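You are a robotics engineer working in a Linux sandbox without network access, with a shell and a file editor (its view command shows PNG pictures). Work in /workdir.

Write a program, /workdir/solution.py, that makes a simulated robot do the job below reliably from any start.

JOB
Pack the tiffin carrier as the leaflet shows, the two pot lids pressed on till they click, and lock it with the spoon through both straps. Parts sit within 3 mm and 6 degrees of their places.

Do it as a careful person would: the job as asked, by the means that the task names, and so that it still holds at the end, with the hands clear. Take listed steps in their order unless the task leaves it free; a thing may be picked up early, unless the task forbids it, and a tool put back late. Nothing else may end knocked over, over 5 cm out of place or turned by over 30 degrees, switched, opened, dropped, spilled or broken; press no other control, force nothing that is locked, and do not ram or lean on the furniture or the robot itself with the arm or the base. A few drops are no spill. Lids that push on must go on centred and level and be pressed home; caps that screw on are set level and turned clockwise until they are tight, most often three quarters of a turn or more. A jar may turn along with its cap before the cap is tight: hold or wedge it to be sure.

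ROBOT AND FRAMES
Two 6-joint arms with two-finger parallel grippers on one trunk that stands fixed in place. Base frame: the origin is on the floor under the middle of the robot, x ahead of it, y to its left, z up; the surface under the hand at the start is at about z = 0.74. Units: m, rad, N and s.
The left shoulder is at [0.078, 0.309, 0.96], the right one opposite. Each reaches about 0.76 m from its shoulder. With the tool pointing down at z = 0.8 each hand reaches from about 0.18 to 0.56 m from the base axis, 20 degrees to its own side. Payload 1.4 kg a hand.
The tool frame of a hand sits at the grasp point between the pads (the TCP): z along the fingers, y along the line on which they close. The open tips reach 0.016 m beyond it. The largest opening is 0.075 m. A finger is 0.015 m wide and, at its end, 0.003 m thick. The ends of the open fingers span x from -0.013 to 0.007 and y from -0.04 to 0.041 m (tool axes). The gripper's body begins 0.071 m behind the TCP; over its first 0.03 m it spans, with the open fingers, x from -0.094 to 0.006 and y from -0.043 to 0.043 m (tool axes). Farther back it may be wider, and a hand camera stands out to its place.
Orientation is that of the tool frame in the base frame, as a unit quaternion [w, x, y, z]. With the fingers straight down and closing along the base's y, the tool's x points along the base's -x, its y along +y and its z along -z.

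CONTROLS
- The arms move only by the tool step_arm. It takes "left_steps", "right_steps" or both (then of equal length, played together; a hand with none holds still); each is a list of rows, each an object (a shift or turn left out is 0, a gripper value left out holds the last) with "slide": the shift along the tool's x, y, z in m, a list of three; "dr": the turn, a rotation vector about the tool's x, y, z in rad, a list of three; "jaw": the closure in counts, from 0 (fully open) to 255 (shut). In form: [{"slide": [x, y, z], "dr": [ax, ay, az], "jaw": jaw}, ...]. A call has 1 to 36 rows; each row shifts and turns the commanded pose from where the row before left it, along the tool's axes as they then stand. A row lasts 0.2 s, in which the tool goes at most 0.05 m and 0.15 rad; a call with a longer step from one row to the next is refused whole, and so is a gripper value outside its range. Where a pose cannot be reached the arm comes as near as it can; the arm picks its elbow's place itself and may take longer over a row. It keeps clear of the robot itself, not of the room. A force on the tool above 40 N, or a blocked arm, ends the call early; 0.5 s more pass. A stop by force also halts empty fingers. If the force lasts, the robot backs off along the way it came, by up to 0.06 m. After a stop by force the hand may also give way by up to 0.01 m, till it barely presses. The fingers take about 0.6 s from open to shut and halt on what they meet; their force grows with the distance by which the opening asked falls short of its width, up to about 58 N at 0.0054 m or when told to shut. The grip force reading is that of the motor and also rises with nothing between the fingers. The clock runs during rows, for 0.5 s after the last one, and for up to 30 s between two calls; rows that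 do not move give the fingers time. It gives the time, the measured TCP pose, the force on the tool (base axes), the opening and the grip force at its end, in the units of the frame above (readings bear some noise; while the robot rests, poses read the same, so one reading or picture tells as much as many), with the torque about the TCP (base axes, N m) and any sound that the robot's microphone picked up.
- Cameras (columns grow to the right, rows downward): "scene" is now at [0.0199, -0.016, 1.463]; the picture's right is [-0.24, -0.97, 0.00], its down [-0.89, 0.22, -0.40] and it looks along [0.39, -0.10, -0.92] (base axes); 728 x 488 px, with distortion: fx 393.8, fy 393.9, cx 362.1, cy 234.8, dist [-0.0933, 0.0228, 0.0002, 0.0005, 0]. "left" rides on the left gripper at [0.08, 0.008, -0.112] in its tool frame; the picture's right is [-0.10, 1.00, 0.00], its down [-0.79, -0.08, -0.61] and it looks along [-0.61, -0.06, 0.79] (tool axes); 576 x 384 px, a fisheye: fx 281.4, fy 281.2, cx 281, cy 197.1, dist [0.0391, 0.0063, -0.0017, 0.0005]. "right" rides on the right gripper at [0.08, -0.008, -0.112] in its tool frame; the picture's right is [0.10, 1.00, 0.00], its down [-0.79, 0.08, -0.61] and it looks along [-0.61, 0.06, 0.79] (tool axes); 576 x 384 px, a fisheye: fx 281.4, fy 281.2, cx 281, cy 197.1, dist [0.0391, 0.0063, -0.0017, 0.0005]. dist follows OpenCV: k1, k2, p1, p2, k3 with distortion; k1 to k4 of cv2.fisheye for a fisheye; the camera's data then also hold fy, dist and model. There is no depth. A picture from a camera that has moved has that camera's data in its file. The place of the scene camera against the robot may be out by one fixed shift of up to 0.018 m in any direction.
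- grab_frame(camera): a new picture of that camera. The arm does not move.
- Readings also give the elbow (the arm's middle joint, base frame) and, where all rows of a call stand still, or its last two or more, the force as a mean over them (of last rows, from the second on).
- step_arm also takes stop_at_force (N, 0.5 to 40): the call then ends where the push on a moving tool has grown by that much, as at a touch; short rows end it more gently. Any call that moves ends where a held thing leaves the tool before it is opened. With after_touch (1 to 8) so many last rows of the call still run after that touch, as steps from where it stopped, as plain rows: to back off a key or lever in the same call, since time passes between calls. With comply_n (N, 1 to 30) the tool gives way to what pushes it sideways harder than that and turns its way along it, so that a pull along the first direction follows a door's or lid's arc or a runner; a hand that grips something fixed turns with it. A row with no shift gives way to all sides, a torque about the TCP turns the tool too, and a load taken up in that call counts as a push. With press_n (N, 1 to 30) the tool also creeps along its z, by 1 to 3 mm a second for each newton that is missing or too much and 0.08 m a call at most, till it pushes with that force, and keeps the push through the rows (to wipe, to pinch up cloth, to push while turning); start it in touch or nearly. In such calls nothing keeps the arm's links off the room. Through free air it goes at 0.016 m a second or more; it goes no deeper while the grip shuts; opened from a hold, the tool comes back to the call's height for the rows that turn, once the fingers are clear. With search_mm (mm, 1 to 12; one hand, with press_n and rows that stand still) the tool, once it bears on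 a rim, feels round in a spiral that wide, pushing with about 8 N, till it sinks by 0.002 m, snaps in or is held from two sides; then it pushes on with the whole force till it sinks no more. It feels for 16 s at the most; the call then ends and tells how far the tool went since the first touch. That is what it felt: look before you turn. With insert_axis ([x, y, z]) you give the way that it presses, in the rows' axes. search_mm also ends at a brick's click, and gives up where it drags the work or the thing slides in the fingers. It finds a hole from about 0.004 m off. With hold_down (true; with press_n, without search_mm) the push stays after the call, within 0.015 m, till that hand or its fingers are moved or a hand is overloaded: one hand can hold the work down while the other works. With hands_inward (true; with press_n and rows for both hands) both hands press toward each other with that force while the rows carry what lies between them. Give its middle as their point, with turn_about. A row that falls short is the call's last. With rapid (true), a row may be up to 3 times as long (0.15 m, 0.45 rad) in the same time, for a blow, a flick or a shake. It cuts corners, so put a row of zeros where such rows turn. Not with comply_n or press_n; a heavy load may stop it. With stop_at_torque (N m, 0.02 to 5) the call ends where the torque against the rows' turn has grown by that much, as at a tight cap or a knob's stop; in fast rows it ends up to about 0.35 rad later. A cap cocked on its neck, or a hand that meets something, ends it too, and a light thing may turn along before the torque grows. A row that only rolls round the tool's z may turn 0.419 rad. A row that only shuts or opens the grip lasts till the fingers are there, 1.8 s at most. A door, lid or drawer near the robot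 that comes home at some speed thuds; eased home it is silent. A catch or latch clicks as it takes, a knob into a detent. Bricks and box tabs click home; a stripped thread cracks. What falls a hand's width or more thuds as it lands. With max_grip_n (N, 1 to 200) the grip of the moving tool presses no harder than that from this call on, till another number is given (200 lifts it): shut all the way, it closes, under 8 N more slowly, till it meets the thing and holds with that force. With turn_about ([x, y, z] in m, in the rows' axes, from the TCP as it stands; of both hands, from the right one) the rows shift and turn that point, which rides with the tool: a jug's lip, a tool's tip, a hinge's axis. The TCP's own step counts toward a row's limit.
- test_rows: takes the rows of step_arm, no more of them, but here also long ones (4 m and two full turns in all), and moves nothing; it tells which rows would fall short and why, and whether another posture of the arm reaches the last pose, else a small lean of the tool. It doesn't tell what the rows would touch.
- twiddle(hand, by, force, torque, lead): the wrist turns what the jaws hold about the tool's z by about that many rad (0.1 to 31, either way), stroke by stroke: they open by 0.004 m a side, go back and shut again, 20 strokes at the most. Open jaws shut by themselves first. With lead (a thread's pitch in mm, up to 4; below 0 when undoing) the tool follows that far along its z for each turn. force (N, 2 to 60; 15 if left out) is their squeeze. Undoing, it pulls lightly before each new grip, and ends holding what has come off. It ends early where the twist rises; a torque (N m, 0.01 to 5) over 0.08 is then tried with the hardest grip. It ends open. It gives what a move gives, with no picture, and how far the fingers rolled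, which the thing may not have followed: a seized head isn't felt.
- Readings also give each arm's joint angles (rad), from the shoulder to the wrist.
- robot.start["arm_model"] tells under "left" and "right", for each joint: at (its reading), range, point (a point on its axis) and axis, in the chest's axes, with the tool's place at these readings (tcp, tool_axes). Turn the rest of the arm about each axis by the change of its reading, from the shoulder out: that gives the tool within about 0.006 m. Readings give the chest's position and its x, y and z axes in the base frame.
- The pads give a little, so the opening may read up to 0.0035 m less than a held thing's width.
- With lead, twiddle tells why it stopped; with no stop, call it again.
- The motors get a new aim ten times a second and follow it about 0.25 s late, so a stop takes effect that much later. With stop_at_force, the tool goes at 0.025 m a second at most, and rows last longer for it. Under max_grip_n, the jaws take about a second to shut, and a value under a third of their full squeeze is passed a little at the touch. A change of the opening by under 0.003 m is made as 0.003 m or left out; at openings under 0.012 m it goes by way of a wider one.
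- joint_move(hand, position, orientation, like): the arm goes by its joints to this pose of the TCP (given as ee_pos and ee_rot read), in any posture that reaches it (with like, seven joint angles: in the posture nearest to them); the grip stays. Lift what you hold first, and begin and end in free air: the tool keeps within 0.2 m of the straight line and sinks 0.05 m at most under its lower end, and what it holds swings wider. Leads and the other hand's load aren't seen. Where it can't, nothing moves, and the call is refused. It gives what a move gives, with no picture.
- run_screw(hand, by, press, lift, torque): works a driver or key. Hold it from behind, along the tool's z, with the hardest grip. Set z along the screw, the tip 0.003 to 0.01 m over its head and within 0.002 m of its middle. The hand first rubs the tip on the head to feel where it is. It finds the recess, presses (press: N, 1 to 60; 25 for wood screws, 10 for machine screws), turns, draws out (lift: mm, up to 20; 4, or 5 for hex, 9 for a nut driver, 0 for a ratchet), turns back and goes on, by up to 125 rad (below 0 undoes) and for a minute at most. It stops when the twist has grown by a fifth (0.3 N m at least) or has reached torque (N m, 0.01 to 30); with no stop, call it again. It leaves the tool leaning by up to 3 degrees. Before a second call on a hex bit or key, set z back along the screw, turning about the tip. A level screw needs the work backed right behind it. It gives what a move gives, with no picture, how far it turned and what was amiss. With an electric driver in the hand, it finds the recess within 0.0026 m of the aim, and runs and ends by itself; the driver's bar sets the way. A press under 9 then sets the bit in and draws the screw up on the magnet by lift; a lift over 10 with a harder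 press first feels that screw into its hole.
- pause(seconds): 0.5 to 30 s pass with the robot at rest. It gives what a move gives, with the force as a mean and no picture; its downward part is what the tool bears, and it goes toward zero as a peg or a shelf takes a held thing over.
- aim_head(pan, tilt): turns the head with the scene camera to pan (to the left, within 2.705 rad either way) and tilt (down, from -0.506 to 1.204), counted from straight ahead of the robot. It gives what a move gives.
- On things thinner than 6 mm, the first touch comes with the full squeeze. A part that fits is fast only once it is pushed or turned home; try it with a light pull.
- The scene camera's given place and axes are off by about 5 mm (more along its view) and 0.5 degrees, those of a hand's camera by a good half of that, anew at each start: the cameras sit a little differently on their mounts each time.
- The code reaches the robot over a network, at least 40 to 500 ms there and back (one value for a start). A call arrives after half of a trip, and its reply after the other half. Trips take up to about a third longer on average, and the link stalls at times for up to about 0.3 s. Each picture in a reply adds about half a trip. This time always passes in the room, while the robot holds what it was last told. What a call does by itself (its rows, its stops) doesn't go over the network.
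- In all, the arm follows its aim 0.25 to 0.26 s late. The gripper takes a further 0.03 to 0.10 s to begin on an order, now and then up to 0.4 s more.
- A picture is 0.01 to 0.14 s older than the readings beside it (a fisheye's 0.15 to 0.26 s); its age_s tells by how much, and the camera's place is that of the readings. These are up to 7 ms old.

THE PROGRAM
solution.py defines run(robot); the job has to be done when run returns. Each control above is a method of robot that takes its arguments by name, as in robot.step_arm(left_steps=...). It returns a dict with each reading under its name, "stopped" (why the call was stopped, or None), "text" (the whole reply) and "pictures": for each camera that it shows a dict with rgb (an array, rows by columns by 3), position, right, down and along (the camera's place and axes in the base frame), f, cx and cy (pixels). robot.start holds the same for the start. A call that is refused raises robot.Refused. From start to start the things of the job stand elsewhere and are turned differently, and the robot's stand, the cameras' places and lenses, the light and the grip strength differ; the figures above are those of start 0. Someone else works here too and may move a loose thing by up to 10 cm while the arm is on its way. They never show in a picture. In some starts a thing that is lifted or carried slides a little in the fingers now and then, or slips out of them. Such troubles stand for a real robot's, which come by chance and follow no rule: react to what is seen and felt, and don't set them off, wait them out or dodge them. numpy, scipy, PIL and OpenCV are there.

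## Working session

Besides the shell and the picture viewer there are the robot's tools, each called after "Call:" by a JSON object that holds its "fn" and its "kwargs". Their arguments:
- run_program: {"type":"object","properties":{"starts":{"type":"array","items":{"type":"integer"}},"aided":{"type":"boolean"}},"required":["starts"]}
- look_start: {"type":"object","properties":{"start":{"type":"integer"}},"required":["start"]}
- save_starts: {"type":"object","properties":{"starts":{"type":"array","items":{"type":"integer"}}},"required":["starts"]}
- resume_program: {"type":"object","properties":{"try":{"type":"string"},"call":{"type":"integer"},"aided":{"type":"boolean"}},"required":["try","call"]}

Start 0 reads:
t: 0.0
left_ee_pos: [0.2827, 0.4298, 0.981]
left_ee_rot: [-0.004, -0.001, 1.0, 0.005]
left_force: [0.2, 0.5, -0.2]
left_moment: [-0.04, 0.03, 0.02]
left_gripper_width: 0.075
left_grasp_force: 0.1
left_joint angles: [-0.445, 0.094, 0.0, 1.724, 1.326, 1.583, -0.445]
left_elbow: [0.1009, 0.319, 1.2228]
right_ee_pos: [0.3349, -0.2085, 0.9832]
right_ee_rot: [0.002, 0.0, 1.0, 0.005]
right_force: [0.5, -0.3, 0.4]
right_moment: [0.0, 0.01, -0.03]
right_gripper_width: 0.075
right_grasp_force: 0.0
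right_joint angles: [0.276, 0.222, 0.0, 1.564, 1.349, 1.562, 0.274]
right_elbow: [0.1349, -0.2791, 1.218]
chest position: [-0.0001, 0.0, 0.9602]
chest axes: [[1.0, 0.0, 0.0], [0.0, 1.0, 0.0], [0.0, 0.0, 1.0]]
head pan, tilt: [-0.239, 1.157]
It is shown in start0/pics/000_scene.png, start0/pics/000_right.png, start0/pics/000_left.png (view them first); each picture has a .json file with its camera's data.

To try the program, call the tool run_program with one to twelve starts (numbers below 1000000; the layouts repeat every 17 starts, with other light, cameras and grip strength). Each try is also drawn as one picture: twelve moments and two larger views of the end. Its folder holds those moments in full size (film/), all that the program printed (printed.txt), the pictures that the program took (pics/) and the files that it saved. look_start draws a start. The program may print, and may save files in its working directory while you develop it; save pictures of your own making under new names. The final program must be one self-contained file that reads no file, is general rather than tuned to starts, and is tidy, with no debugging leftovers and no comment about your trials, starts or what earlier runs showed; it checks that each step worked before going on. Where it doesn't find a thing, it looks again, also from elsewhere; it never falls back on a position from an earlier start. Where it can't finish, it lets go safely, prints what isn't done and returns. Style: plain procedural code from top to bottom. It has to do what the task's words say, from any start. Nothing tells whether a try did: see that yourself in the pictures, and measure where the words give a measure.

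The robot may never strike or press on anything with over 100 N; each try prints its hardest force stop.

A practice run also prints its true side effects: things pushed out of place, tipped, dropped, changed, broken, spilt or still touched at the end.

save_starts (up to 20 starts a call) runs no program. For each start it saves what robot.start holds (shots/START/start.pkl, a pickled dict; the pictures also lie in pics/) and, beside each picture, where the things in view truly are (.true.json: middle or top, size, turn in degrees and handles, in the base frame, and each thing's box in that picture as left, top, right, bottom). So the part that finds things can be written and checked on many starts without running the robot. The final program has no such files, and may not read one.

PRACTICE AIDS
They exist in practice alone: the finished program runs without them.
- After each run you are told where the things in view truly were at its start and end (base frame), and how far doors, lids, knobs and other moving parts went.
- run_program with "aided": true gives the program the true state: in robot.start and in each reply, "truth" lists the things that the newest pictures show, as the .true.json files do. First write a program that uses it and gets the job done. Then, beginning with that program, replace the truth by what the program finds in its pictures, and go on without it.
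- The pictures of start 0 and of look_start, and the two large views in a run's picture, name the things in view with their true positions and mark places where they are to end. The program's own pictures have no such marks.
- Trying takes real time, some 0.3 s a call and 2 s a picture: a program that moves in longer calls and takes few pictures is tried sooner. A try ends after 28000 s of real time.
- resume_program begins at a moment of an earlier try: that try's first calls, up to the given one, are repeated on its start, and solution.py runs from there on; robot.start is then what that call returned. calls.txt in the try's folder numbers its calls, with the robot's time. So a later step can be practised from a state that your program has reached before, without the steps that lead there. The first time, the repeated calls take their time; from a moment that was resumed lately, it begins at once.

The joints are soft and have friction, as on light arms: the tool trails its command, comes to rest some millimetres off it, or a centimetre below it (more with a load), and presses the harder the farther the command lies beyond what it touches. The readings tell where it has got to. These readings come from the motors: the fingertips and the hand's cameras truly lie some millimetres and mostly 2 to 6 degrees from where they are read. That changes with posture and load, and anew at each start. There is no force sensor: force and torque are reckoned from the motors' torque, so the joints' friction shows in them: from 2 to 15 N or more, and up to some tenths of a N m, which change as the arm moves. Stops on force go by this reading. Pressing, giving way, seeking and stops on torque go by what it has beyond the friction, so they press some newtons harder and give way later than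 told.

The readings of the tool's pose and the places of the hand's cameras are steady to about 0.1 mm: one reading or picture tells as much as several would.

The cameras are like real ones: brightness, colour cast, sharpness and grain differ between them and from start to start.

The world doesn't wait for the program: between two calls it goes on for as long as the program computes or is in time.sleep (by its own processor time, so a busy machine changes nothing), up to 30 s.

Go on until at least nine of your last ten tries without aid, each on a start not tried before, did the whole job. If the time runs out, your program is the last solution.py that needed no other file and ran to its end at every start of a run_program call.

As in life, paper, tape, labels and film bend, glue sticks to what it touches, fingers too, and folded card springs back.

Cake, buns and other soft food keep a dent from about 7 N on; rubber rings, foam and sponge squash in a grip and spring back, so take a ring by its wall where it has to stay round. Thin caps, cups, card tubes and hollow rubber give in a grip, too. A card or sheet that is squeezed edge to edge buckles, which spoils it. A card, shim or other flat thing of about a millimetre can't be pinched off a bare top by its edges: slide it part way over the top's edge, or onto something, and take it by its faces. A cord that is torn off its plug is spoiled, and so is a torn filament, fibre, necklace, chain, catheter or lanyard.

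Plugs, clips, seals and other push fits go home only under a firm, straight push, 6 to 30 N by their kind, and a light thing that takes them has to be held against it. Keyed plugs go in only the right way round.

```bash
cd /workdir; ls -laR . | head -50; cat start0/pics/*.json; nproc; free -g; python -V
```

```text
.:
total 16
drwxr-xr-x  4 agent agent 4096 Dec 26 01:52 .
drwxr-xr-x 22 root  root  4096 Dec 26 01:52 ..
drwxr-xr-x  2 agent agent 4096 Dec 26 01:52 pics
drwxr-xr-x  3 agent agent 4096 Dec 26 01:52 start0

./pics:
total 8
drwxr-xr-x 2 agent agent 4096 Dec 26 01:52 .
drwxr-xr-x 4 agent agent 4096 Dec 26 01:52 ..

./start0:
total 12
drwxr-xr-x 3 agent agent 4096 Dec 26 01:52 .
drwxr-xr-x 4 agent agent 4096 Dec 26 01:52 ..
drwxr-xr-x 2 agent agent 4096 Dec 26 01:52 pics

./start0/pics:
total 976
drwxr-xr-x 2 agent agent   4096 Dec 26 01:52 .
drwxr-xr-x 3 agent agent   4096 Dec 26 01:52 ..
-rw-r--r-- 1 agent agent    275 Jan  1  1970 000_left.json
-rw-r--r-- 1 agent agent 271242 Jan  1  1970 000_left.png
-rw-r--r-- 1 agent agent    272 Jan  1  1970 000_right.json
-rw-r--r-- 1 agent agent 277913 Jan  1  1970 000_right.png
-rw-r--r-- 1 agent agent    276 Jan  1  1970 000_scene.json
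-rw-r--r-- 1 agent agent 425281 Jan  1  1970 000_scene.png
{"position": [0.2033, 0.4358, 1.0936], "right": [0.0956, 0.9954, 0.0097], "down": [0.7926, -0.0821, 0.6042], "along": [0.6022, -0.0501, -0.7968], "f": 281.4, "cx": 281.0, "cy": 197.1, "fy": 281.2, "dist": [0.0391, 0.0063, -0.0017, 0.0005], "model": "fisheye", "age_s": 0.191}{"position": [0.2543, -0.2175, 1.095], "right": [-0.0992, 0.995, 0.0107], "down": [0.7848, 0.0716, 0.6157], "along": [0.6119, 0.0695, -0.7879], "f": 281.4, "cx": 281.0, "cy": 197.1, "fy": 281.2, "dist": [0.0391, 0.0063, -0.0017, 0.0005], "model": "fisheye", "age_s": 0.19}{"position": [0.0199, -0.016, 1.463], "right": [-0.2362, -0.9717, 0.0], "down": [-0.8895, 0.2162, -0.4026], "along": [0.3912, -0.0951, -0.9154], "f": 393.8, "cx": 362.1, "cy": 234.8, "fy": 393.9, "dist": [-0.0933, 0.0228, 0.0002, 0.0005, 0], "model": "radial", "age_s": 0.026}2
               total        used        free      shared  buff/cache   available
Mem:               3           0           3           0           0           3
Swap:              0           0           0
Python 3.13.15
```

View /workdir/start0/pics/000_scene.png

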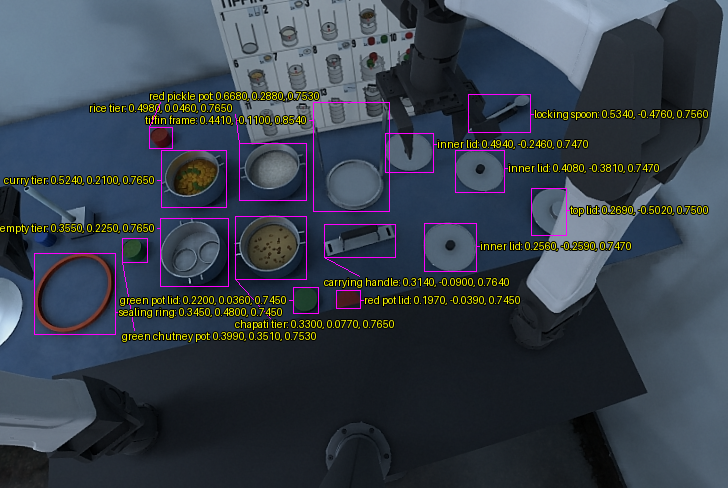

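View /workdir/start0/pics/000_right.png

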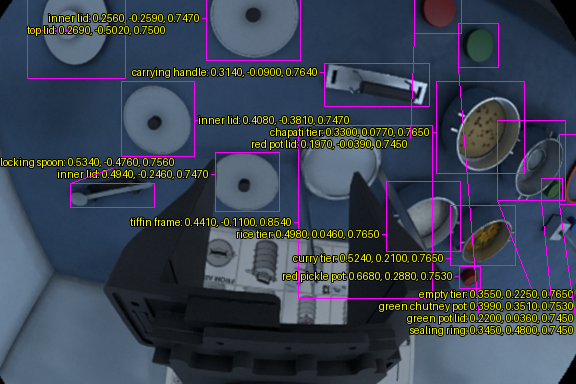

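View /workdir/start0/pics/000_left.png

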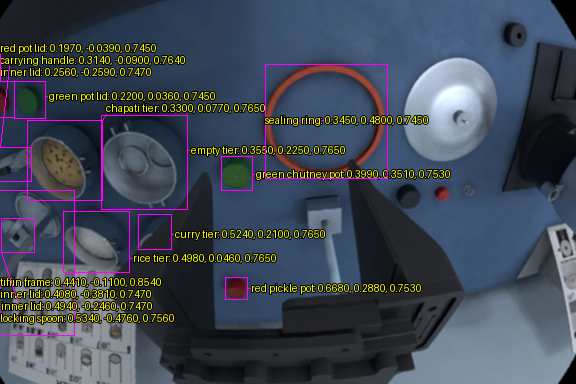

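Call:
{"fn": "save_starts", "kwargs": {"starts": [0,1,2,3,4,5,6,7,8,9,10,11,12,13,14,15,16]}}

```text
shots/0: start.pkl, pics/000_scene.true.json, pics/000_right.true.json, pics/000_left.true.json
shots/1: start.pkl, pics/000_scene.true.json, pics/000_right.true.json, pics/000_left.true.json
shots/2: start.pkl, pics/000_scene.true.json, pics/000_right.true.json, pics/000_left.true.json
shots/3: start.pkl, pics/000_scene.true.json, pics/000_right.true.json, pics/000_left.true.json
shots/4: start.pkl, pics/000_scene.true.json, pics/000_right.true.json, pics/000_left.true.json
shots/5: start.pkl, pics/000_scene.true.json, pics/000_right.true.json, pics/000_left.true.json
shots/6: start.pkl, pics/000_scene.true.json, pics/000_right.true.json, pics/000_left.true.json
shots/7: start.pkl, pics/000_scene.true.json, pics/000_right.true.json, pics/000_left.true.json
shots/8: start.pkl, pics/000_scene.true.json, pics/000_right.true.json, pics/000_left.true.json
shots/9: start.pkl, pics/000_scene.true.json, pics/000_right.true.json, pics/000_left.true.json
shots/10: start.pkl, pics/000_scene.true.json, pics/000_right.true.json, pics/000_left.true.json
shots/11: start.pkl, pics/000_scene.true.json, pics/000_right.true.json, pics/000_left.true.json
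shots/12: start.pkl, pics/000_scene.true.json, pics/000_right.true.json, pics/000_left.true.json
shots/13: start.pkl, pics/000_scene.true.json, pics/000_right.true.json, pics/000_left.true.json
shots/14: start.pkl, pics/000_scene.true.json, pics/000_right.true.json, pics/000_left.true.json
shots/15: start.pkl, pics/000_scene.true.json, pics/000_right.true.json, pics/000_left.true.json
shots/16: start.pkl, pics/000_scene.true.json, pics/000_right.true.json, pics/000_left.true.json
```

Call:
{"fn": "look_start", "kwargs": {"start": 1}}

```text
t: 0.0
left_ee_pos: [0.25, 0.1069, 1.0178]
left_ee_rot: [-0.001, 0.002, 1.0, -0.006]
left_force: [-0.1, 0.2, 0.2]
left_moment: [-0.01, 0.02, -0.01]
left_gripper_width: 0.0751
left_grasp_force: 0.0
left_joint angles: [0.684, 0.124, 0.0, 1.545, 1.468, 1.56, 0.681]
left_elbow: [0.101, 0.2672, 1.2221]
right_ee_pos: [0.2615, -0.0829, 0.9829]
right_ee_rot: [0.004, -0.002, 1.0, -0.001]
right_force: [0.7, -0.7, 0.8]
right_moment: [-0.02, -0.01, 0.02]
right_gripper_width: 0.0751
right_grasp_force: 0.0
right_joint angles: [0.73, 0.208, 0.0, 1.581, 1.346, 1.58, 0.723]
right_elbow: [0.1159, -0.25, 1.218]
chest position: [0.0001, 0.0001, 0.9601]
chest axes: [[1.0, 0.0004, 0.0], [-0.0004, 1.0, 0.0], [0.0, 0.0, 1.0]]
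head pan, tilt: [-0.068, 1.117]
pictures: runs/002_start1/pics/000_scene.png, runs/002_start1/pics/000_right.png, runs/002_start1/pics/000_left.png
```

```bash
cd /workdir; ls shots/0 shots/0/pics; cat shots/0/pics/000_scene.true.json; echo; python -c "
import pickle
s=pickle.load(open('shots/0/start.pkl','rb'))
for k,v in s.items():
    if k=='pictures':
        for c,p in v.items():
            print(c,{a:(b if a!='rgb' else b.shape) for a,b in p.items()})
    else: print(k,':',v)
"; pip list 2>/dev/null
```

```text
shots/0:
pics
start.pkl

shots/0/pics:
000_left.json
000_left.png
000_left.true.json
000_right.json
000_right.png
000_right.true.json
000_scene.json
000_scene.png
000_scene.true.json
{"time_s": 0.0, "things": [{"name": "tiffin frame", "centre": [0.441, -0.11, 0.854], "size": [0.124, 0.124, 0.228], "yaw": -86.0, "tilt": 0, "foot_top_z": [0.74, 0.968], "box": [313, 102, 389, 211]}, {"name": "rice tier", "centre": [0.498, 0.046, 0.765], "size": [0.132, 0.113, 0.051], "yaw": -90.0, "tilt": 0, "foot_top_z": [0.74, 0.791], "box": [239, 143, 306, 200]}, {"name": "inner lid", "centre": [0.256, -0.259, 0.747], "size": [0.103, 0.103, 0.015], "yaw": 100.0, "tilt": 0, "foot_top_z": [0.74, 0.755], "box": [424, 223, 476, 271]}, {"name": "curry tier", "centre": [0.524, 0.21, 0.765], "size": [0.132, 0.113, 0.051], "yaw": 106.0, "tilt": 0, "foot_top_z": [0.74, 0.791], "box": [161, 150, 226, 207]}, {"name": "inner lid", "centre": [0.408, -0.381, 0.747], "size": [0.103, 0.103, 0.015], "yaw": -78.0, "tilt": 0, "foot_top_z": [0.74, 0.755], "box": [455, 150, 504, 192]}, {"name": "chapati tier", "centre": [0.33, 0.077, 0.765], "size": [0.132, 0.113, 0.051], "yaw": -94.0, "tilt": 0, "foot_top_z": [0.74, 0.791], "box": [235, 216, 306, 279]}, {"name": "inner lid", "centre": [0.494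, -0.246, 0.747], "size": [0.103, 0.103, 0.015], "yaw": -87.0, "tilt": 0, "foot_top_z": [0.74, 0.755], "box": [385, 133, 433, 172]}, {"name": "empty tier", "centre": [0.355, 0.225, 0.765], "size": [0.132, 0.113, 0.051], "yaw": 4.0, "tilt": 0, "foot_top_z": [0.74, 0.791], "box": [160, 218, 228, 286]}, {"name": "green chutney pot", "centre": [0.399, 0.351, 0.753], "size": [0.04, 0.04, 0.026], "yaw": -78.0, "tilt": 0, "foot_top_z": [0.74, 0.766], "box": [122, 238, 147, 262]}, {"name": "red pickle pot", "centre": [0.668, 0.288, 0.753], "size": [0.04, 0.04, 0.026], "yaw": -113.0, "tilt": 0, "foot_top_z": [0.74, 0.766], "box": [149, 127, 172, 148]}, {"name": "top lid", "centre": [0.269, -0.502, 0.75], "size": [0.113, 0.113, 0.021], "yaw": 85.0, "tilt": 0, "foot_top_z": [0.74, 0.761], "box": [531, 188, 566, 235]}, {"name": "carrying handle", "centre": [0.314, -0.09, 0.764], "size": [0.138, 0.03, 0.049], "yaw": -87.0, "tilt": 0, "foot_top_z": [0.74, 0.789], "box": [324, 224, 395, 257]}, {"name": "locking spoon", "centre": [0.534, -0.476, 0.756], "size": [0.185, 0.028, 0.006], "yaw": -72.0, "tilt": 0, "foot_top_z": [0.753, 0.759], "box": [468, 94, 530, 132]}, {"name": "green pot lid", "centre": [0.22, 0.036, 0.745], "size": [0.046, 0.046, 0.011], "yaw": -87.0, "tilt": 0, "foot_top_z": [0.74, 0.751], "box": [293, 287, 318, 313]}, {"name": "red pot lid", "centre": [0.197, -0.039, 0.745], "size": [0.046, 0.046, 0.011], "yaw": -87.0, "tilt": 0, "foot_top_z": [0.74, 0.751], "box": [336, 290, 360, 308]}, {"name": "sealing ring", "centre": [0.345, 0.48, 0.745], "size": [0.159, 0.159, 0.01], "yaw": -90.0, "tilt": 0, "foot_top_z": [0.74, 0.75], "box": [34, 253, 115, 334]}]}
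stopped : None
text : t: 0.0
left_ee_pos: [0.2827, 0.4298, 0.981]
left_ee_rot: [-0.004, -0.001, 1.0, 0.005]
left_force: [0.2, 0.5, -0.2]
left_moment: [-0.04, 0.03, 0.02]
left_gripper_width: 0.075
left_grasp_force: 0.1
left_joint angles: [-0.445, 0.094, 0.0, 1.724, 1.326, 1.583, -0.445]
left_elbow: [0.1009, 0.319, 1.2228]
right_ee_pos: [0.3349, -0.2085, 0.9832]
right_ee_rot: [0.002, 0.0, 1.0, 0.005]
right_force: [0.5, -0.3, 0.4]
right_moment: [0.0, 0.01, -0.03]
right_gripper_width: 0.075
right_grasp_force: 0.0
right_joint angles: [0.276, 0.222, 0.0, 1.564, 1.349, 1.562, 0.274]
right_elbow: [0.1349, -0.2791, 1.218]
chest position: [-0.0001, 0.0, 0.9602]
chest axes: [[1.0, 0.0, 0.0], [0.0, 1.0, 0.0], [0.0, 0.0, 1.0]]
head pan, tilt: [-0.239, 1.157]
t : 0.0
left_ee_pos : [0.2827, 0.4298, 0.981]
left_ee_rot : [-0.004, -0.001, 1.0, 0.005]
left_force : [0.2, 0.5, -0.2]
left_moment : [-0.04, 0.03, 0.02]
left_gripper_width : 0.075
left_grasp_force : 0.1
left_joint angles : [-0.445, 0.094, 0.0, 1.724, 1.326, 1.583, -0.445]
left_elbow : [0.1009, 0.319, 1.2228]
right_ee_pos : [0.3349, -0.2085, 0.9832]
right_ee_rot : [0.002, 0.0, 1.0, 0.005]
right_force : [0.5, -0.3, 0.4]
right_moment : [0.0, 0.01, -0.03]
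right_gripper_width : 0.075
right_grasp_force : 0.0
right_joint angles : [0.276, 0.222, 0.0, 1.564, 1.349, 1.562, 0.274]
right_elbow : [0.1349, -0.2791, 1.218]
chest position : [-0.0001, 0.0, 0.9602]
chest axes : [[1.0, 0.0, 0.0], [0.0, 1.0, 0.0], [0.0, 0.0, 1.0]]
head pan, tilt : [-0.239, 1.157]
scene {'position': array([ 0.0199, -0.016 ,  1.463 ]), 'right': array([-0.2362, -0.9717,  0.    ]), 'down': array([-0.8895,  0.2162, -0.4026]), 'along': array([ 0.3912, -0.0951, -0.9154]), 'f': 393.8, 'cx': 362.1, 'cy': 234.8, 'fy': 393.9, 'dist': array([-0.0933,  0.0228,  0.0002,  0.0005,  0.    ]), 'model': 'radial', 'age_s': 0.026, 'rgb': (488, 728, 3)}
right {'position': array([ 0.2543, -0.2175,  1.095 ]), 'right': array([-0.0992,  0.995 ,  0.0107]), 'down': array([0.7848, 0.0716, 0.6157]), 'along': array([ 0.6119,  0.0695, -0.7879]), 'f': 281.4, 'cx': 281.0, 'cy': 197.1, 'fy': 281.2, 'dist': array([ 0.0391,  0.0063, -0.0017,  0.0005]), 'model': 'fisheye', 'age_s': 0.19, 'rgb': (384, 576, 3)}
left {'position': array([0.2033, 0.4358, 1.0936]), 'right': array([0.0956, 0.9954, 0.0097]), 'down': array([ 0.7926, -0.0821,  0.6042]), 'along': array([ 0.6022, -0.0501, -0.7968]), 'f': 281.4, 'cx': 281.0, 'cy': 197.1, 'fy': 281.2, 'dist': array([ 0.0391,  0.0063, -0.0017,  0.0005]), 'model': 'fisheye', 'age_s': 0.191, 'rgb': (384, 576, 3)}
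arm_model : {'left': {'at': [-0.44576, 0.09477, 0.0, 1.72386, 1.32628, 1.58354, -0.44471], 'range': [[-2.58309, 3.01942], [-1.53589, 2.05949], [0.0, 0.0], [0.03491, 3.05433], [-1.53589, 1.53589], [0.03491, 3.10669], [-2.05949, 2.05949]], 'point': [[0.06, 0.3, -0.0409], [0.0781, 0.3086, 0.0], [0.0781, 0.3086, 0.0], [0.1006, 0.3194, 0.2628], [0.3282, 0.4281, 0.2609], [0.3636, 0.4451, 0.1868], [0.3277, 0.4284, 0.1516]], 'axis': [[0.0, 0.0, -1.0], [-0.4312, 0.9023, 0.0], [0.0, 0.0, 0.0], [-0.4312, 0.9023, 0.0], [-0.4312, 0.9023, 0.0], [0.9022, 0.4312, -0.0032], [0.0084, -0.0101, 0.9999]], 'slides': [False, False, False, False, False, False, False], 'tcp': [0.2826, 0.4297, 0.021], 'tool_axes': [[-1.0, -0.0012, 0.0084], [-0.0011, 0.9999, 0.0101], [-0.0084, 0.0101, -0.9999]]}, 'right': {'at': [0.27524, 0.22183, 0.0, 1.56416, 1.34879, 1.56172, 0.27437], 'range': [[-2.58309, 3.01942], [-1.53589, 2.05949], [0.0, 0.0], [0.03491, 3.05433], [-1.53589, 1.53589], [0.03491, 3.10669], [-2.05949, 2.05949]], 'point': [[0.06, -0.3, -0.0409], [0.0792, -0.2945, 0.0], [0.0792, -0.2945, 0.0], [0.1351, -0.2788, 0.2575], [0.3778, -0.2102, 0.2638], [0.4163, -0.1994, 0.1901], [0.3784, -0.2098, 0.1545]], 'axis': [[0.0, 0.0, 1.0], [-0.2717, 0.9624, 0.0], [0.0, 0.0, 0.0], [-0.2717, 0.9624, 0.0], [-0.2717, 0.9624, 0.0], [-0.9624, -0.2717, -0.0068], [0.0041, 0.0106, -0.9999]], 'slides': [False, False, False, False, False, False, False], 'tcp': [0.335, -0.2084, 0.0233], 'tool_axes': [[-1.0, -0.0008, -0.0041], [-0.0008, 0.9999, 0.0106], [0.0041, 0.0106, -0.9999]]}}
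```

View /workdir/runs/002_start1/pics/000_scene.png

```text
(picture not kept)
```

```bash
cd /workdir; mkdir -p tools view; cat > tools/tab.py <<'E'
import json,pickle,numpy as np
for s in range(17):
    T={}
    for c in ['scene','left','right']:
        for t in json.load(open(f'shots/{s}/pics/000_{c}.true.json'))['things']:
            T[(t['name'],tuple(t['centre']))]=t
    st=pickle.load(open(f'shots/{s}/start.pkl','rb'))
    print('---',s,st['left_ee_pos'],st['right_ee_pos'],st['head pan, tilt'],st['pictures']['scene']['position'])
    for k in sorted(T):
        t=T[k]; print('  ',t['name'],t['centre'],t['size'],t['yaw'],t['foot_top_z'], {a:b for a,b in t.items() if a not in('name','centre','size','yaw','foot_top_z','box','tilt')} or '')
E
python tools/tab.py | head -120
python - <<'E'
import pickle,cv2,numpy as np
for g in range(0,17,6):
    ims=[pickle.load(open(f'/workdir/shots/{s}/start.pkl','rb'))['pictures']['scene']['rgb'] for s in range(g,min(g+6,17))]
    while len(ims)<6: ims.append(ims[0]*0)
    m=np.vstack([np.hstack(ims[i:i+2]) for i in (0,2,4)])
    cv2.imwrite(f'/workdir/view/m{g}.png',m[:,:,::-1])
E
```

```text
--- 0 [0.2827, 0.4298, 0.981] [0.3349, -0.2085, 0.9832] [-0.239, 1.157] [ 0.0199 -0.016   1.463 ]
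   carrying handle [0.314, -0.09, 0.764] [0.138, 0.03, 0.049] -87.0 [0.74, 0.789] 
   chapati tier [0.33, 0.077, 0.765] [0.132, 0.113, 0.051] -94.0 [0.74, 0.791] 
   curry tier [0.524, 0.21, 0.765] [0.132, 0.113, 0.051] 106.0 [0.74, 0.791] 
   empty tier [0.355, 0.225, 0.765] [0.132, 0.113, 0.051] 4.0 [0.74, 0.791] 
   green chutney pot [0.399, 0.351, 0.753] [0.04, 0.04, 0.026] -78.0 [0.74, 0.766] 
   green pot lid [0.22, 0.036, 0.745] [0.046, 0.046, 0.011] -87.0 [0.74, 0.751] 
   inner lid [0.256, -0.259, 0.747] [0.103, 0.103, 0.015] 100.0 [0.74, 0.755] 
   inner lid [0.408, -0.381, 0.747] [0.103, 0.103, 0.015] -78.0 [0.74, 0.755] 
   inner lid [0.494, -0.246, 0.747] [0.103, 0.103, 0.015] -87.0 [0.74, 0.755] 
   locking spoon [0.534, -0.476, 0.756] [0.185, 0.028, 0.006] -72.0 [0.753, 0.759] 
   red pickle pot [0.668, 0.288, 0.753] [0.04, 0.04, 0.026] -113.0 [0.74, 0.766] 
   red pot lid [0.197, -0.039, 0.745] [0.046, 0.046, 0.011] -87.0 [0.74, 0.751] 
   rice tier [0.498, 0.046, 0.765] [0.132, 0.113, 0.051] -90.0 [0.74, 0.791] 
   sealing ring [0.345, 0.48, 0.745] [0.159, 0.159, 0.01] -90.0 [0.74, 0.75] 
   tiffin frame [0.441, -0.11, 0.854] [0.124, 0.124, 0.228] -86.0 [0.74, 0.968] 
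   top lid [0.269, -0.502, 0.75] [0.113, 0.113, 0.021] 85.0 [0.74, 0.761] 
--- 1 [0.25, 0.1069, 1.0178] [0.2615, -0.0829, 0.9829] [-0.068, 1.117] [ 0.0251 -0.0049  1.4656]
   carrying handle [0.281, 0.005, 0.764] [0.138, 0.03, 0.049] -88.0 [0.74, 0.789] 
   chapati tier [0.312, 0.178, 0.765] [0.132, 0.113, 0.051] 29.0 [0.74, 0.791] 
   curry tier [0.49, 0.315, 0.765] [0.132, 0.113, 0.051] -90.0 [0.74, 0.791] 
   empty tier [0.3, 0.342, 0.765] [0.132, 0.113, 0.051] -2.0 [0.74, 0.791] 
   green chutney pot [0.465, 0.425, 0.753] [0.04, 0.04, 0.026] 34.0 [0.74, 0.766] 
   green pot lid [0.193, -0.183, 0.745] [0.046, 0.046, 0.011] -84.0 [0.74, 0.751] 
   inner lid [0.288, -0.135, 0.747] [0.103, 0.103, 0.015] 91.0 [0.74, 0.755] 
   inner lid [0.401, -0.31, 0.747] [0.103, 0.103, 0.015] -99.0 [0.74, 0.755] 
   inner lid [0.533, -0.135, 0.747] [0.103, 0.103, 0.015] -89.0 [0.74, 0.755] 
   locking spoon [0.501, -0.385, 0.756] [0.185, 0.028, 0.006] -91.0 [0.753, 0.759] 
   red pickle pot [0.632, 0.327, 0.753] [0.04, 0.04, 0.026] -130.0 [0.74, 0.766] 
   red pot lid [0.197, -0.021, 0.745] [0.046, 0.046, 0.011] -81.0 [0.74, 0.751] 
   rice tier [0.539, 0.062, 0.765] [0.132, 0.113, 0.051] -99.0 [0.74, 0.791] 
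   spoon rest [0.501, -0.381, 0.748] [0.11, 0.028, 0.016] -91.0 [0.74, 0.756] 
   tiffin frame [0.391, 0.005, 0.854] [0.124, 0.124, 0.228] -90.0 [0.74, 0.968] 
   top lid [0.359, -0.447, 0.75] [0.113, 0.113, 0.021] -172.0 [0.74, 0.761] 
--- 2 [0.3136, 0.1178, 0.9846] [0.295, -0.1536, 1.0108] [-0.058, 1.033] [ 0.0324 -0.0045  1.4719]
   carrying handle [0.377, -0.058, 0.764] [0.138, 0.03, 0.049] -96.0 [0.74, 0.789] 
   chapati tier [0.298, 0.141, 0.765] [0.132, 0.113, 0.051] 10.0 [0.74, 0.791] 
   curry tier [0.517, 0.282, 0.765] [0.132, 0.113, 0.051] 151.0 [0.74, 0.791] 
   empty tier [0.32, 0.291, 0.765] [0.132, 0.113, 0.051] -8.0 [0.74, 0.791] 
   green chutney pot [0.408, 0.405, 0.753] [0.04, 0.04, 0.026] -167.0 [0.74, 0.766] 
   green pot lid [0.313, 0.026, 0.745] [0.046, 0.046, 0.011] -82.0 [0.74, 0.751] 
   inner lid [0.336, -0.205, 0.747] [0.103, 0.103, 0.015] -86.0 [0.74, 0.755] 
   inner lid [0.468, -0.347, 0.747] [0.103, 0.103, 0.015] -88.0 [0.74, 0.755] 
   inner lid [0.509, -0.207, 0.747] [0.103, 0.103, 0.015] -115.0 [0.74, 0.755] 
   locking spoon [0.58, -0.391, 0.756] [0.185, 0.028, 0.006] -91.0 [0.753, 0.759] 
   red pot lid [0.318, -0.319, 0.745] [0.046, 0.046, 0.011] -169.0 [0.74, 0.751] 
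   rice tier [0.505, 0.119, 0.765] [0.132, 0.113, 0.051] -90.0 [0.74, 0.791] 
   tiffin frame [0.508, -0.058, 0.854] [0.124, 0.124, 0.228] -177.0 [0.74, 0.968] 
   top lid [0.4, -0.553, 0.75] [0.113, 0.113, 0.021] -137.0 [0.74, 0.761] 
--- 3 [0.2996, 0.1478, 0.9839] [0.2718, -0.4571, 0.9817] [-0.127, 1.042] [ 0.0312 -0.0099  1.4713]
   carrying handle [0.586, -0.065, 0.764] [0.138, 0.03, 0.049] -97.0 [0.74, 0.789] 
   chapati tier [0.363, 0.147, 0.765] [0.132, 0.113, 0.051] 3.0 [0.74, 0.791] 
   curry tier [0.554, 0.324, 0.765] [0.132, 0.113, 0.051] -87.0 [0.74, 0.791] 
   empty tier [0.333, 0.32, 0.765] [0.132, 0.113, 0.051] -171.0 [0.74, 0.791] 
   green chutney pot [0.7, 0.353, 0.753] [0.04, 0.04, 0.026] 148.0 [0.74, 0.766] 
   green pot lid [0.308, 0.036, 0.745] [0.046, 0.046, 0.011] -80.0 [0.74, 0.751] 
   inner lid [0.369, -0.321, 0.747] [0.103, 0.103, 0.015] -115.0 [0.74, 0.755] 
   inner lid [0.385, -0.148, 0.747] [0.103, 0.103, 0.015] -157.0 [0.74, 0.755] 
   inner lid [0.698, -0.267, 0.747] [0.103, 0.103, 0.015] -72.0 [0.74, 0.755] 
   locking spoon [0.553, -0.37, 0.756] [0.185, 0.028, 0.006] -91.0 [0.753, 0.759] 
   red pickle pot [0.634, 0.461, 0.753] [0.04, 0.04, 0.026] 76.0 [0.74, 0.766] 
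   red pot lid [0.264, -0.031, 0.745] [0.046, 0.046, 0.011] -94.0 [0.74, 0.751] 
   rice tier [0.55, 0.15, 0.765] [0.132, 0.113, 0.051] -90.0 [0.74, 0.791] 
   spoon rest [0.553, -0.365, 0.748] [0.11, 0.028, 0.016] -91.0 [0.74, 0.756] 
   tiffin frame [0.459, 0.004, 0.854] [0.124, 0.124, 0.228] -87.0 [0.74, 0.968] 
   top lid [0.453, -0.486, 0.75] [0.113, 0.113, 0.021] -173.0 [0.74, 0.761] 
--- 4 [0.2721, 0.4522, 0.9822] [0.2537, -0.4747, 0.9808] [-0.255, 1.049] [ 0.0288 -0.0195  1.4708]
   carrying handle [0.364, -0.074, 0.764] [0.138, 0.03, 0.049] -96.0 [0.74, 0.789] 
   chapati tier [0.325, 0.099, 0.765] [0.132, 0.113, 0.051] 179.0 [0.74, 0.791] 
   curry tier [0.524, 0.259, 0.765] [0.132, 0.113, 0.051] -93.0 [0.74, 0.791] 
   empty tier [0.335, 0.289, 0.765] [0.132, 0.113, 0.051] -134.0 [0.74, 0.791] 
   green chutney pot [0.653, 0.272, 0.753] [0.04, 0.04, 0.026] -132.0 [0.74, 0.766] 
   green pot lid [0.253, -0.051, 0.745] [0.046, 0.046, 0.011] -59.0 [0.74, 0.751] 
   inner lid [0.278, -0.49, 0.747] [0.103, 0.103, 0.015] 157.0 [0.74, 0.755] 
   inner lid [0.34, -0.322, 0.747] [0.103, 0.103, 0.015] -75.0 [0.74, 0.755] 
   inner lid [0.518, -0.242, 0.747] [0.103, 0.103, 0.015] 164.0 [0.74, 0.755] 
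   locking spoon [0.595, -0.414, 0.756] [0.185, 0.028, 0.006] -88.0 [0.753, 0.759] 
   red pickle pot [0.746, 0.332, 0.753] [0.04, 0.04, 0.026] 6.0 [0.74, 0.766] 
   red pot lid [0.264, -0.13, 0.745] [0.046, 0.046, 0.011] 157.0 [0.74, 0.751] 
   rice tier [0.503, 0.103, 0.765] [0.132, 0.113, 0.051] -92.0 [0.74, 0.791] 
   sealing ring [0.395, 0.53, 0.745] [0.159, 0.159, 0.01] -90.0 [0.74, 0.75] 
   tiffin frame [0.465, -0.051, 0.854] [0.124, 0.124, 0.228] -91.0 [0.74, 0.968] 
   top lid [0.474, -0.508, 0.75] [0.113, 0.113, 0.021] 91.0 [0.74, 0.761] 
--- 5 [0.2845, 0.434, 1.0219] [0.3242, -0.2243, 0.9831] [-0.305, 1.023] [ 0.0298 -0.0239  1.4728]
   carrying handle [0.381, -0.097, 0.764] [0.138, 0.03, 0.049] -85.0 [0.74, 0.789] 
   chapati tier [0.402, 0.059, 0.765] [0.132, 0.113, 0.051] 175.0 [0.74, 0.791] 
   curry tier [0.582, 0.208, 0.765] [0.132, 0.113, 0.051] -89.0 [0.74, 0.791] 
   empty tier [0.412, 0.231, 0.765] [0.132, 0.113, 0.051] -166.0 [0.74, 0.791] 
   green chutney pot [0.566, 0.329, 0.753] [0.04, 0.04, 0.026] -34.0 [0.74, 0.766] 
   green pot lid [0.304, -0.048, 0.745] [0.046, 0.046, 0.011] -102.0 [0.74, 0.751] 
   inner lid [0.374, -0.261, 0.747] [0.103, 0.103, 0.015] -92.0 [0.74, 0.755] 
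   inner lid [0.379, -0.41, 0.747] [0.103, 0.103, 0.015] -90.0 [0.74, 0.755] 
   inner lid [0.554, -0.246, 0.747] [0.103, 0.103, 0.015] -178.0 [0.74, 0.755] 
   locking spoon [0.582, -0.446, 0.756] [0.185, 0.028, 0.006] -119.0 [0.753, 0.759] 
   red pickle pot [0.711, 0.227, 0.753] [0.04, 0.04, 0.026] 113.0 [0.74, 0.766] 
   red pot lid [0.301, -0.122, 0.745] [0.046, 0.046, 0.011] -103.0 [0.74, 0.751] 
   rice tier [0.601, 0.056, 0.765] [0.132, 0.113, 0.051] -91.0 [0.74, 0.791] 
   sealing ring [0.445, 0.48, 0.745] [0.159, 0.159, 0.01] -90.0 [0.74, 0.75] 
   tiffin frame [0.51, -0.1, 0.854] [0.124, 0.124, 0.228] -90.0 [0.74, 0.968] 
   top lid [0.404, -0.591, 0.75] [0.113, 0.113, 0.021] -101.0 [0.74, 0.761] 
--- 6 [0.3095, 0.1254, 0.984] [0.2716, -0.4468, 0.9806] [-0.187, 1.087] [ 0.0267 -0.0138  1.4678]
   carrying handle [0.261, -0.025, 0.764] [0.138, 0.03, 0.049] -92.0 [0.74, 0.789] 
   chapati tier [0.342, 0.149, 0.765] [0.132, 0.113, 0.051] -8.0 [0.74, 0.791] 
   curry tier [0.492, 0.312, 0.765] [0.132, 0.113, 0.051] -89.0 [0.74, 0.791] 
   empty tier [0.334, 0.335, 0.765] [0.132, 0.113, 0.051] -80.0 [0.74, 0.791] 
   green chutney pot [0.616, 0.33, 0.753] [0.04, 0.04, 0.026] -112.0 [0.74, 0.766] 
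   green pot lid [0.347, -0.126, 0.745] [0.046, 0.046, 0.011] -149.0 [0.74, 0.751] 
   inner lid [0.266, -0.244, 0.747] [0.103, 0.103, 0.015] -171.0 [0.74, 0.755] 
   inner lid [0.405, -0.284, 0.747] [0.103, 0.103, 0.015] -82.0 [0.74, 0.755] 
   inner lid [0.464, -0.141, 0.747] [0.103, 0.103, 0.015] -89.0 [0.74, 0.755] 
   locking spoon [0.514, -0.363, 0.756] [0.185, 0.028, 0.006] -79.0 [0.753, 0.759] 
   red pickle pot [0.618, 0.426, 0.753] [0.04, 0.04, 0.026] 180.0 [0.74, 0.766] 
   red pot lid [0.529, -0.039, 0.745] [0.046, 0.046, 0.011] -176.0 [0.74, 0.751] 
   rice tier [0.5, 0.15, 0.765] [0.132, 0.113, 0.051] -90.0 [0.74, 0.791] 
   spoon rest [0.513, -0.358, 0.748] [0.11, 0.028, 0.016] -79.0 [0.74, 0.756] 
   tiffin frame [0.409, -0.002, 0.854] [0.124, 0.124, 0.228] -98.0 [0.74, 0.968] 
   top lid [0.317, -0.489, 0.75] [0.113, 0.113, 0.021] -52.0 [0.74, 0.761] 
--- 7 [0.2905, 0.421, 0.9843] [0.3096, -0.2465, 0.9839] [-0.279, 1.038] [ 0.0291 -0.0216  1.4715]
   carrying handle [0.4, -0.108, 0.764] [0.138, 0.03, 0.049] 109.0 [0.74, 0.789] 
   chapati tier [0.31, 0.085, 0.765] [0.132, 0.113, 0.051] -108.0 [0.74, 0.791] 
```

View /workdir/view/m0.png

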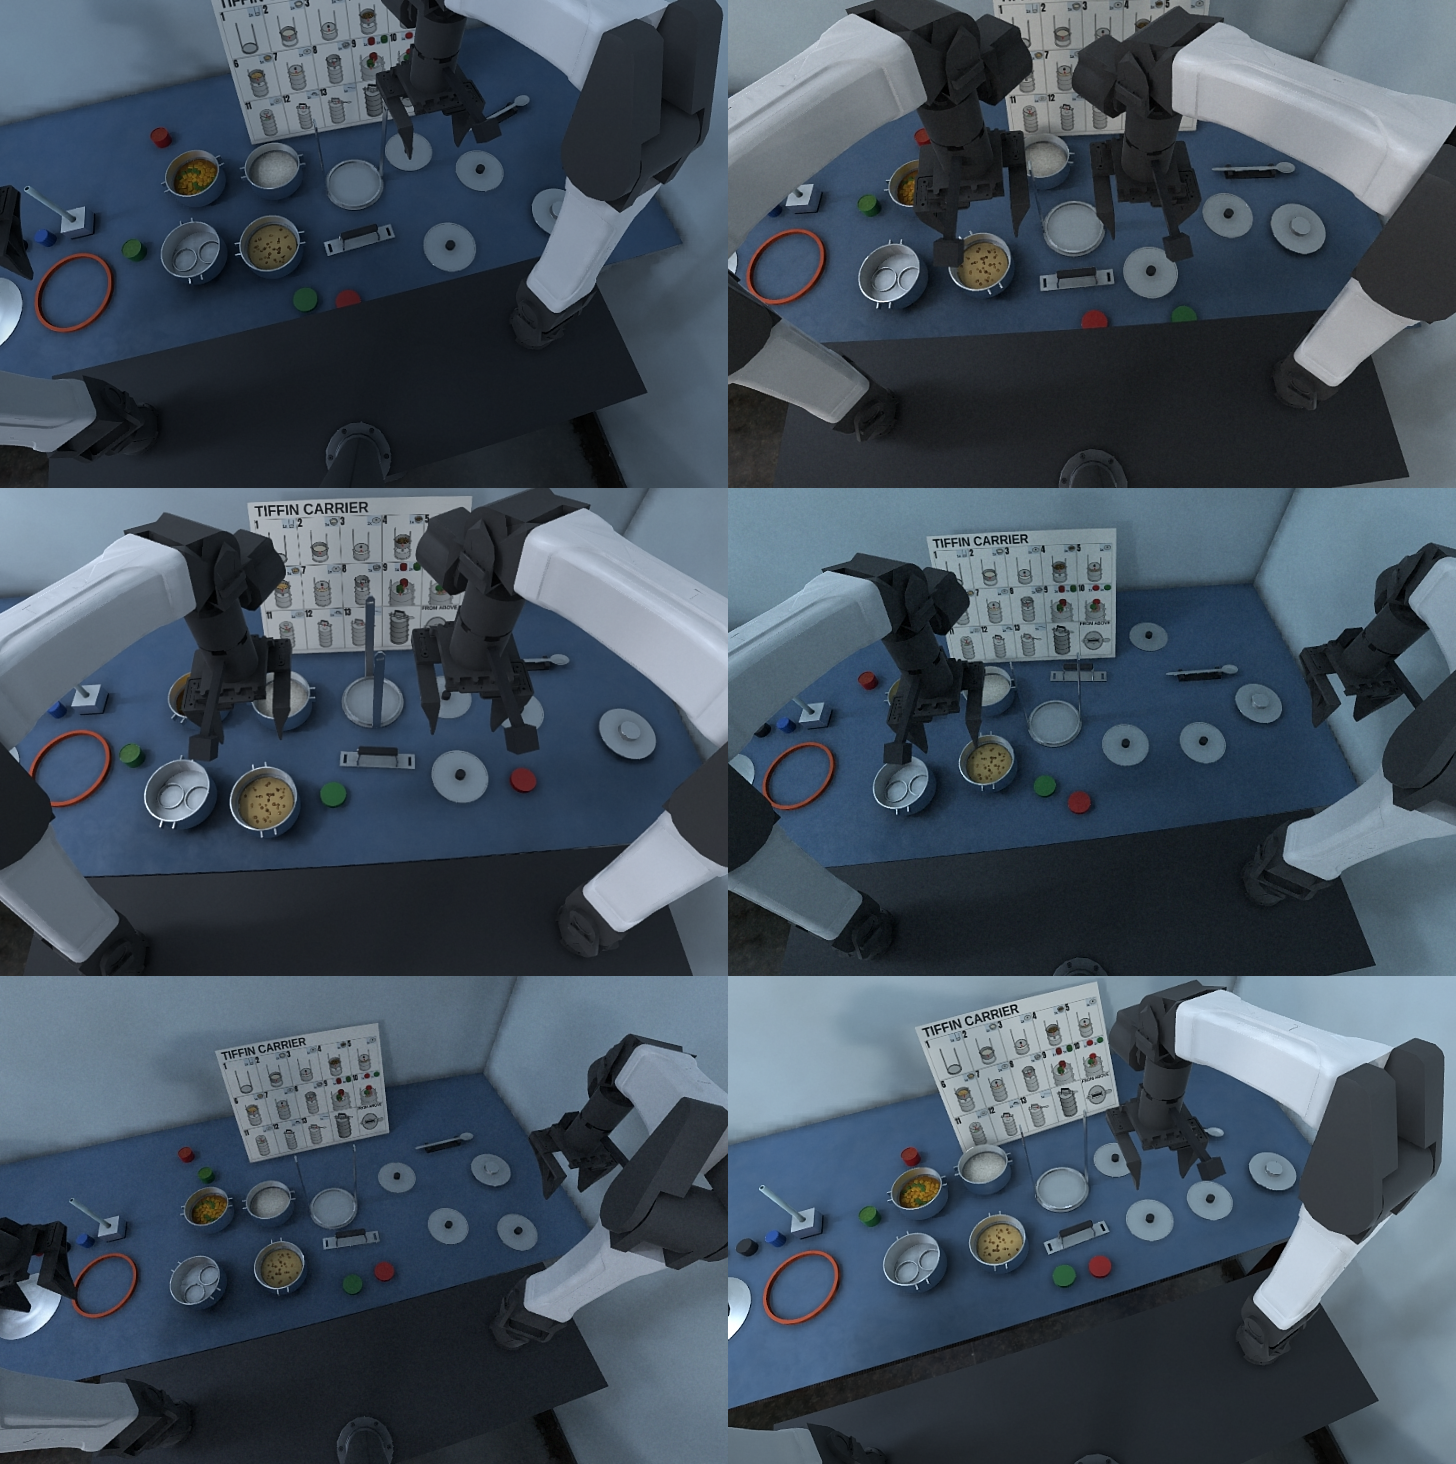

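```bash
cd /workdir; cat > tools/tab2.py <<'E'
import json,pickle,numpy as np
import collections
R=collections.defaultdict(list)
for s in range(17):
    T={}
    for c in ['scene','left','right']:
        for t in json.load(open(f'shots/{s}/pics/000_{c}.true.json'))['things']:
            T[(t['name'],tuple(t['centre']))]=t
    for k in sorted(T):
        t=T[k]; R[t['name']].append(f"{s}:({t['centre'][0]*1000:.0f},{t['centre'][1]*1000:.0f}"+(f",{t['yaw']:.0f})" if 'lid' not in t['name'] and 'pot' not in t['name'] else ')'))
for k in R: print(k,' '.join(R[k]))
E
python tools/tab2.py
```

```text
carrying handle 0:(314,-90,-87) 1:(281,5,-88) 2:(377,-58,-96) 3:(586,-65,-97) 4:(364,-74,-96) 5:(381,-97,-85) 6:(261,-25,-92) 7:(400,-108,109) 8:(310,-113,-103) 9:(298,-141,-84) 10:(297,-66,-87) 11:(322,-107,-89) 12:(284,-147,-99) 13:(337,-93,-94) 14:(295,0,-90) 15:(268,-71,-94) 16:(335,-146,-100)
chapati tier 0:(330,77,-94) 1:(312,178,29) 2:(298,141,10) 3:(363,147,3) 4:(325,99,179) 5:(402,59,175) 6:(342,149,-8) 7:(310,85,-108) 8:(281,134,175) 9:(346,23,-89) 10:(259,93,-83) 11:(306,70,-108) 12:(307,14,-93) 13:(390,75,-90) 14:(324,171,-110) 15:(325,88,-88) 16:(308,23,155)
curry tier 0:(524,210,106) 1:(490,315,-90) 2:(517,282,151) 3:(554,324,-87) 4:(524,259,-93) 5:(582,208,-89) 6:(492,312,-89) 7:(548,211,-90) 8:(569,199,8) 9:(481,190,-105) 10:(490,315,-90) 11:(459,229,-95) 12:(567,172,-116) 13:(720,169,-126) 14:(467,351,-92) 15:(547,224,147) 16:(549,163,90)
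empty tier 0:(355,225,4) 1:(300,342,-2) 2:(320,291,-8) 3:(333,320,-171) 4:(335,289,-134) 5:(412,231,-166) 6:(334,335,-80) 7:(324,273,171) 8:(314,303,-30) 9:(337,210,-89) 10:(288,369,15) 11:(286,270,59) 12:(312,181,-96) 13:(303,238,-99) 14:(263,346,1) 15:(298,243,-86) 16:(317,216,-95)
green chutney pot 0:(399,351) 1:(465,425) 2:(408,405) 3:(700,353) 4:(653,272) 5:(566,329) 6:(616,330) 7:(447,324) 8:(609,324) 9:(224,107) 10:(610,276) 11:(601,186) 12:(197,211) 13:(427,311) 14:(626,331) 15:(405,313) 16:(658,303)
green pot lid 0:(220,36) 1:(193,-183) 2:(313,26) 3:(308,36) 4:(253,-51) 5:(304,-48) 6:(347,-126) 7:(240,-71) 8:(232,-114) 9:(244,-12) 10:(536,-20) 11:(220,-71) 12:(231,-442) 13:(283,51) 14:(237,14) 15:(241,-380) 16:(262,-111)
inner lid 0:(256,-259) 0:(408,-381) 0:(494,-246) 1:(288,-135) 1:(401,-310) 1:(533,-135) 2:(336,-205) 2:(468,-347) 2:(509,-207) 3:(369,-321) 3:(385,-148) 3:(698,-267) 4:(278,-490) 4:(340,-322) 4:(518,-242) 5:(374,-261) 5:(379,-410) 5:(554,-246) 6:(266,-244) 6:(405,-284) 6:(464,-141) 7:(333,-267) 7:(466,-439) 7:(706,-368) 8:(353,-460) 8:(363,-271) 8:(496,-281) 9:(279,-450) 9:(294,-295) 9:(490,-317) 10:(254,-245) 10:(405,-171) 10:(423,-319) 11:(344,-262) 11:(428,-415) 11:(528,-250) 12:(248,-329) 12:(412,-447) 12:(500,-315) 13:(383,-251) 13:(475,-391) 13:(518,-256) 14:(381,-301) 14:(405,-163) 14:(546,15) 15:(342,-262) 15:(448,-412) 15:(525,-255) 16:(334,-307) 16:(412,-454) 16:(530,-289)
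locking spoon 0:(534,-476,-72) 1:(501,-385,-91) 2:(580,-391,-91) 3:(553,-370,-91) 4:(595,-414,-88) 5:(582,-446,-119) 6:(514,-363,-79) 7:(564,-433,-86) 8:(529,-466,-102) 9:(535,-496,-73) 10:(516,-320,-92) 11:(558,-462,-91) 12:(526,-502,-107) 13:(597,-457,-94) 14:(556,-321,-83) 15:(624,-439,-126) 16:(569,-463,-98)
red pickle pot 0:(668,288) 1:(632,327) 3:(634,461) 4:(746,332) 5:(711,227) 6:(618,426) 7:(540,376) 8:(411,170) 9:(649,165) 10:(424,427) 11:(506,391) 12:(473,321) 13:(637,324) 14:(651,516) 15:(478,368) 16:(597,316)
red pot lid 0:(197,-39) 1:(197,-21) 2:(318,-319) 3:(264,-31) 4:(264,-130) 5:(301,-122) 6:(529,-39) 7:(529,-62) 8:(249,-316) 9:(197,-145) 10:(212,-23) 11:(218,-150) 12:(541,-199) 13:(268,-213) 14:(190,-63) 15:(211,-206) 16:(594,-153)
rice tier 0:(498,46,-90) 1:(539,62,-99) 2:(505,119,-90) 3:(550,150,-90) 4:(503,103,-92) 5:(601,56,-91) 6:(500,150,-90) 7:(534,58,-88) 8:(500,50,-90) 9:(491,3,-89) 10:(494,154,-91) 11:(505,64,-91) 12:(494,-6,-94) 13:(538,94,-109) 14:(507,173,-62) 15:(499,51,-82) 16:(515,12,-88)
sealing ring 0:(345,480,-90) 4:(395,530,-90) 5:(445,480,-90) 7:(395,480,-90) 8:(345,480,-90) 13:(395,480,-90)
tiffin frame 0:(441,-110,-86) 1:(391,5,-90) 2:(508,-58,-177) 3:(459,4,-87) 4:(465,-51,-91) 5:(510,-100,-90) 6:(409,-2,-98) 7:(546,-228,-4) 8:(426,-100,99) 9:(419,-148,-90) 10:(408,2,-94) 11:(423,-101,176) 12:(424,-160,-97) 13:(455,-102,-94) 14:(397,-20,-92) 15:(410,-107,-89) 16:(466,-149,-91)
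top lid 0:(269,-502) 1:(359,-447) 2:(400,-553) 3:(453,-486) 4:(474,-508) 5:(404,-591) 6:(317,-489) 7:(300,-542) 8:(392,-621) 9:(391,-619) 10:(276,-432) 11:(418,-600) 12:(328,-618) 13:(371,-550) 14:(412,-442) 15:(466,-548) 16:(397,-667)
spoon rest 1:(501,-381,-91) 3:(553,-365,-91) 6:(513,-358,-79) 9:(534,-492,-73) 10:(516,-315,-92) 11:(558,-458,-91) 14:(555,-316,-83) 16:(569,-459,-98)
tiffin leaflet 12:(700,-223,-95)
```

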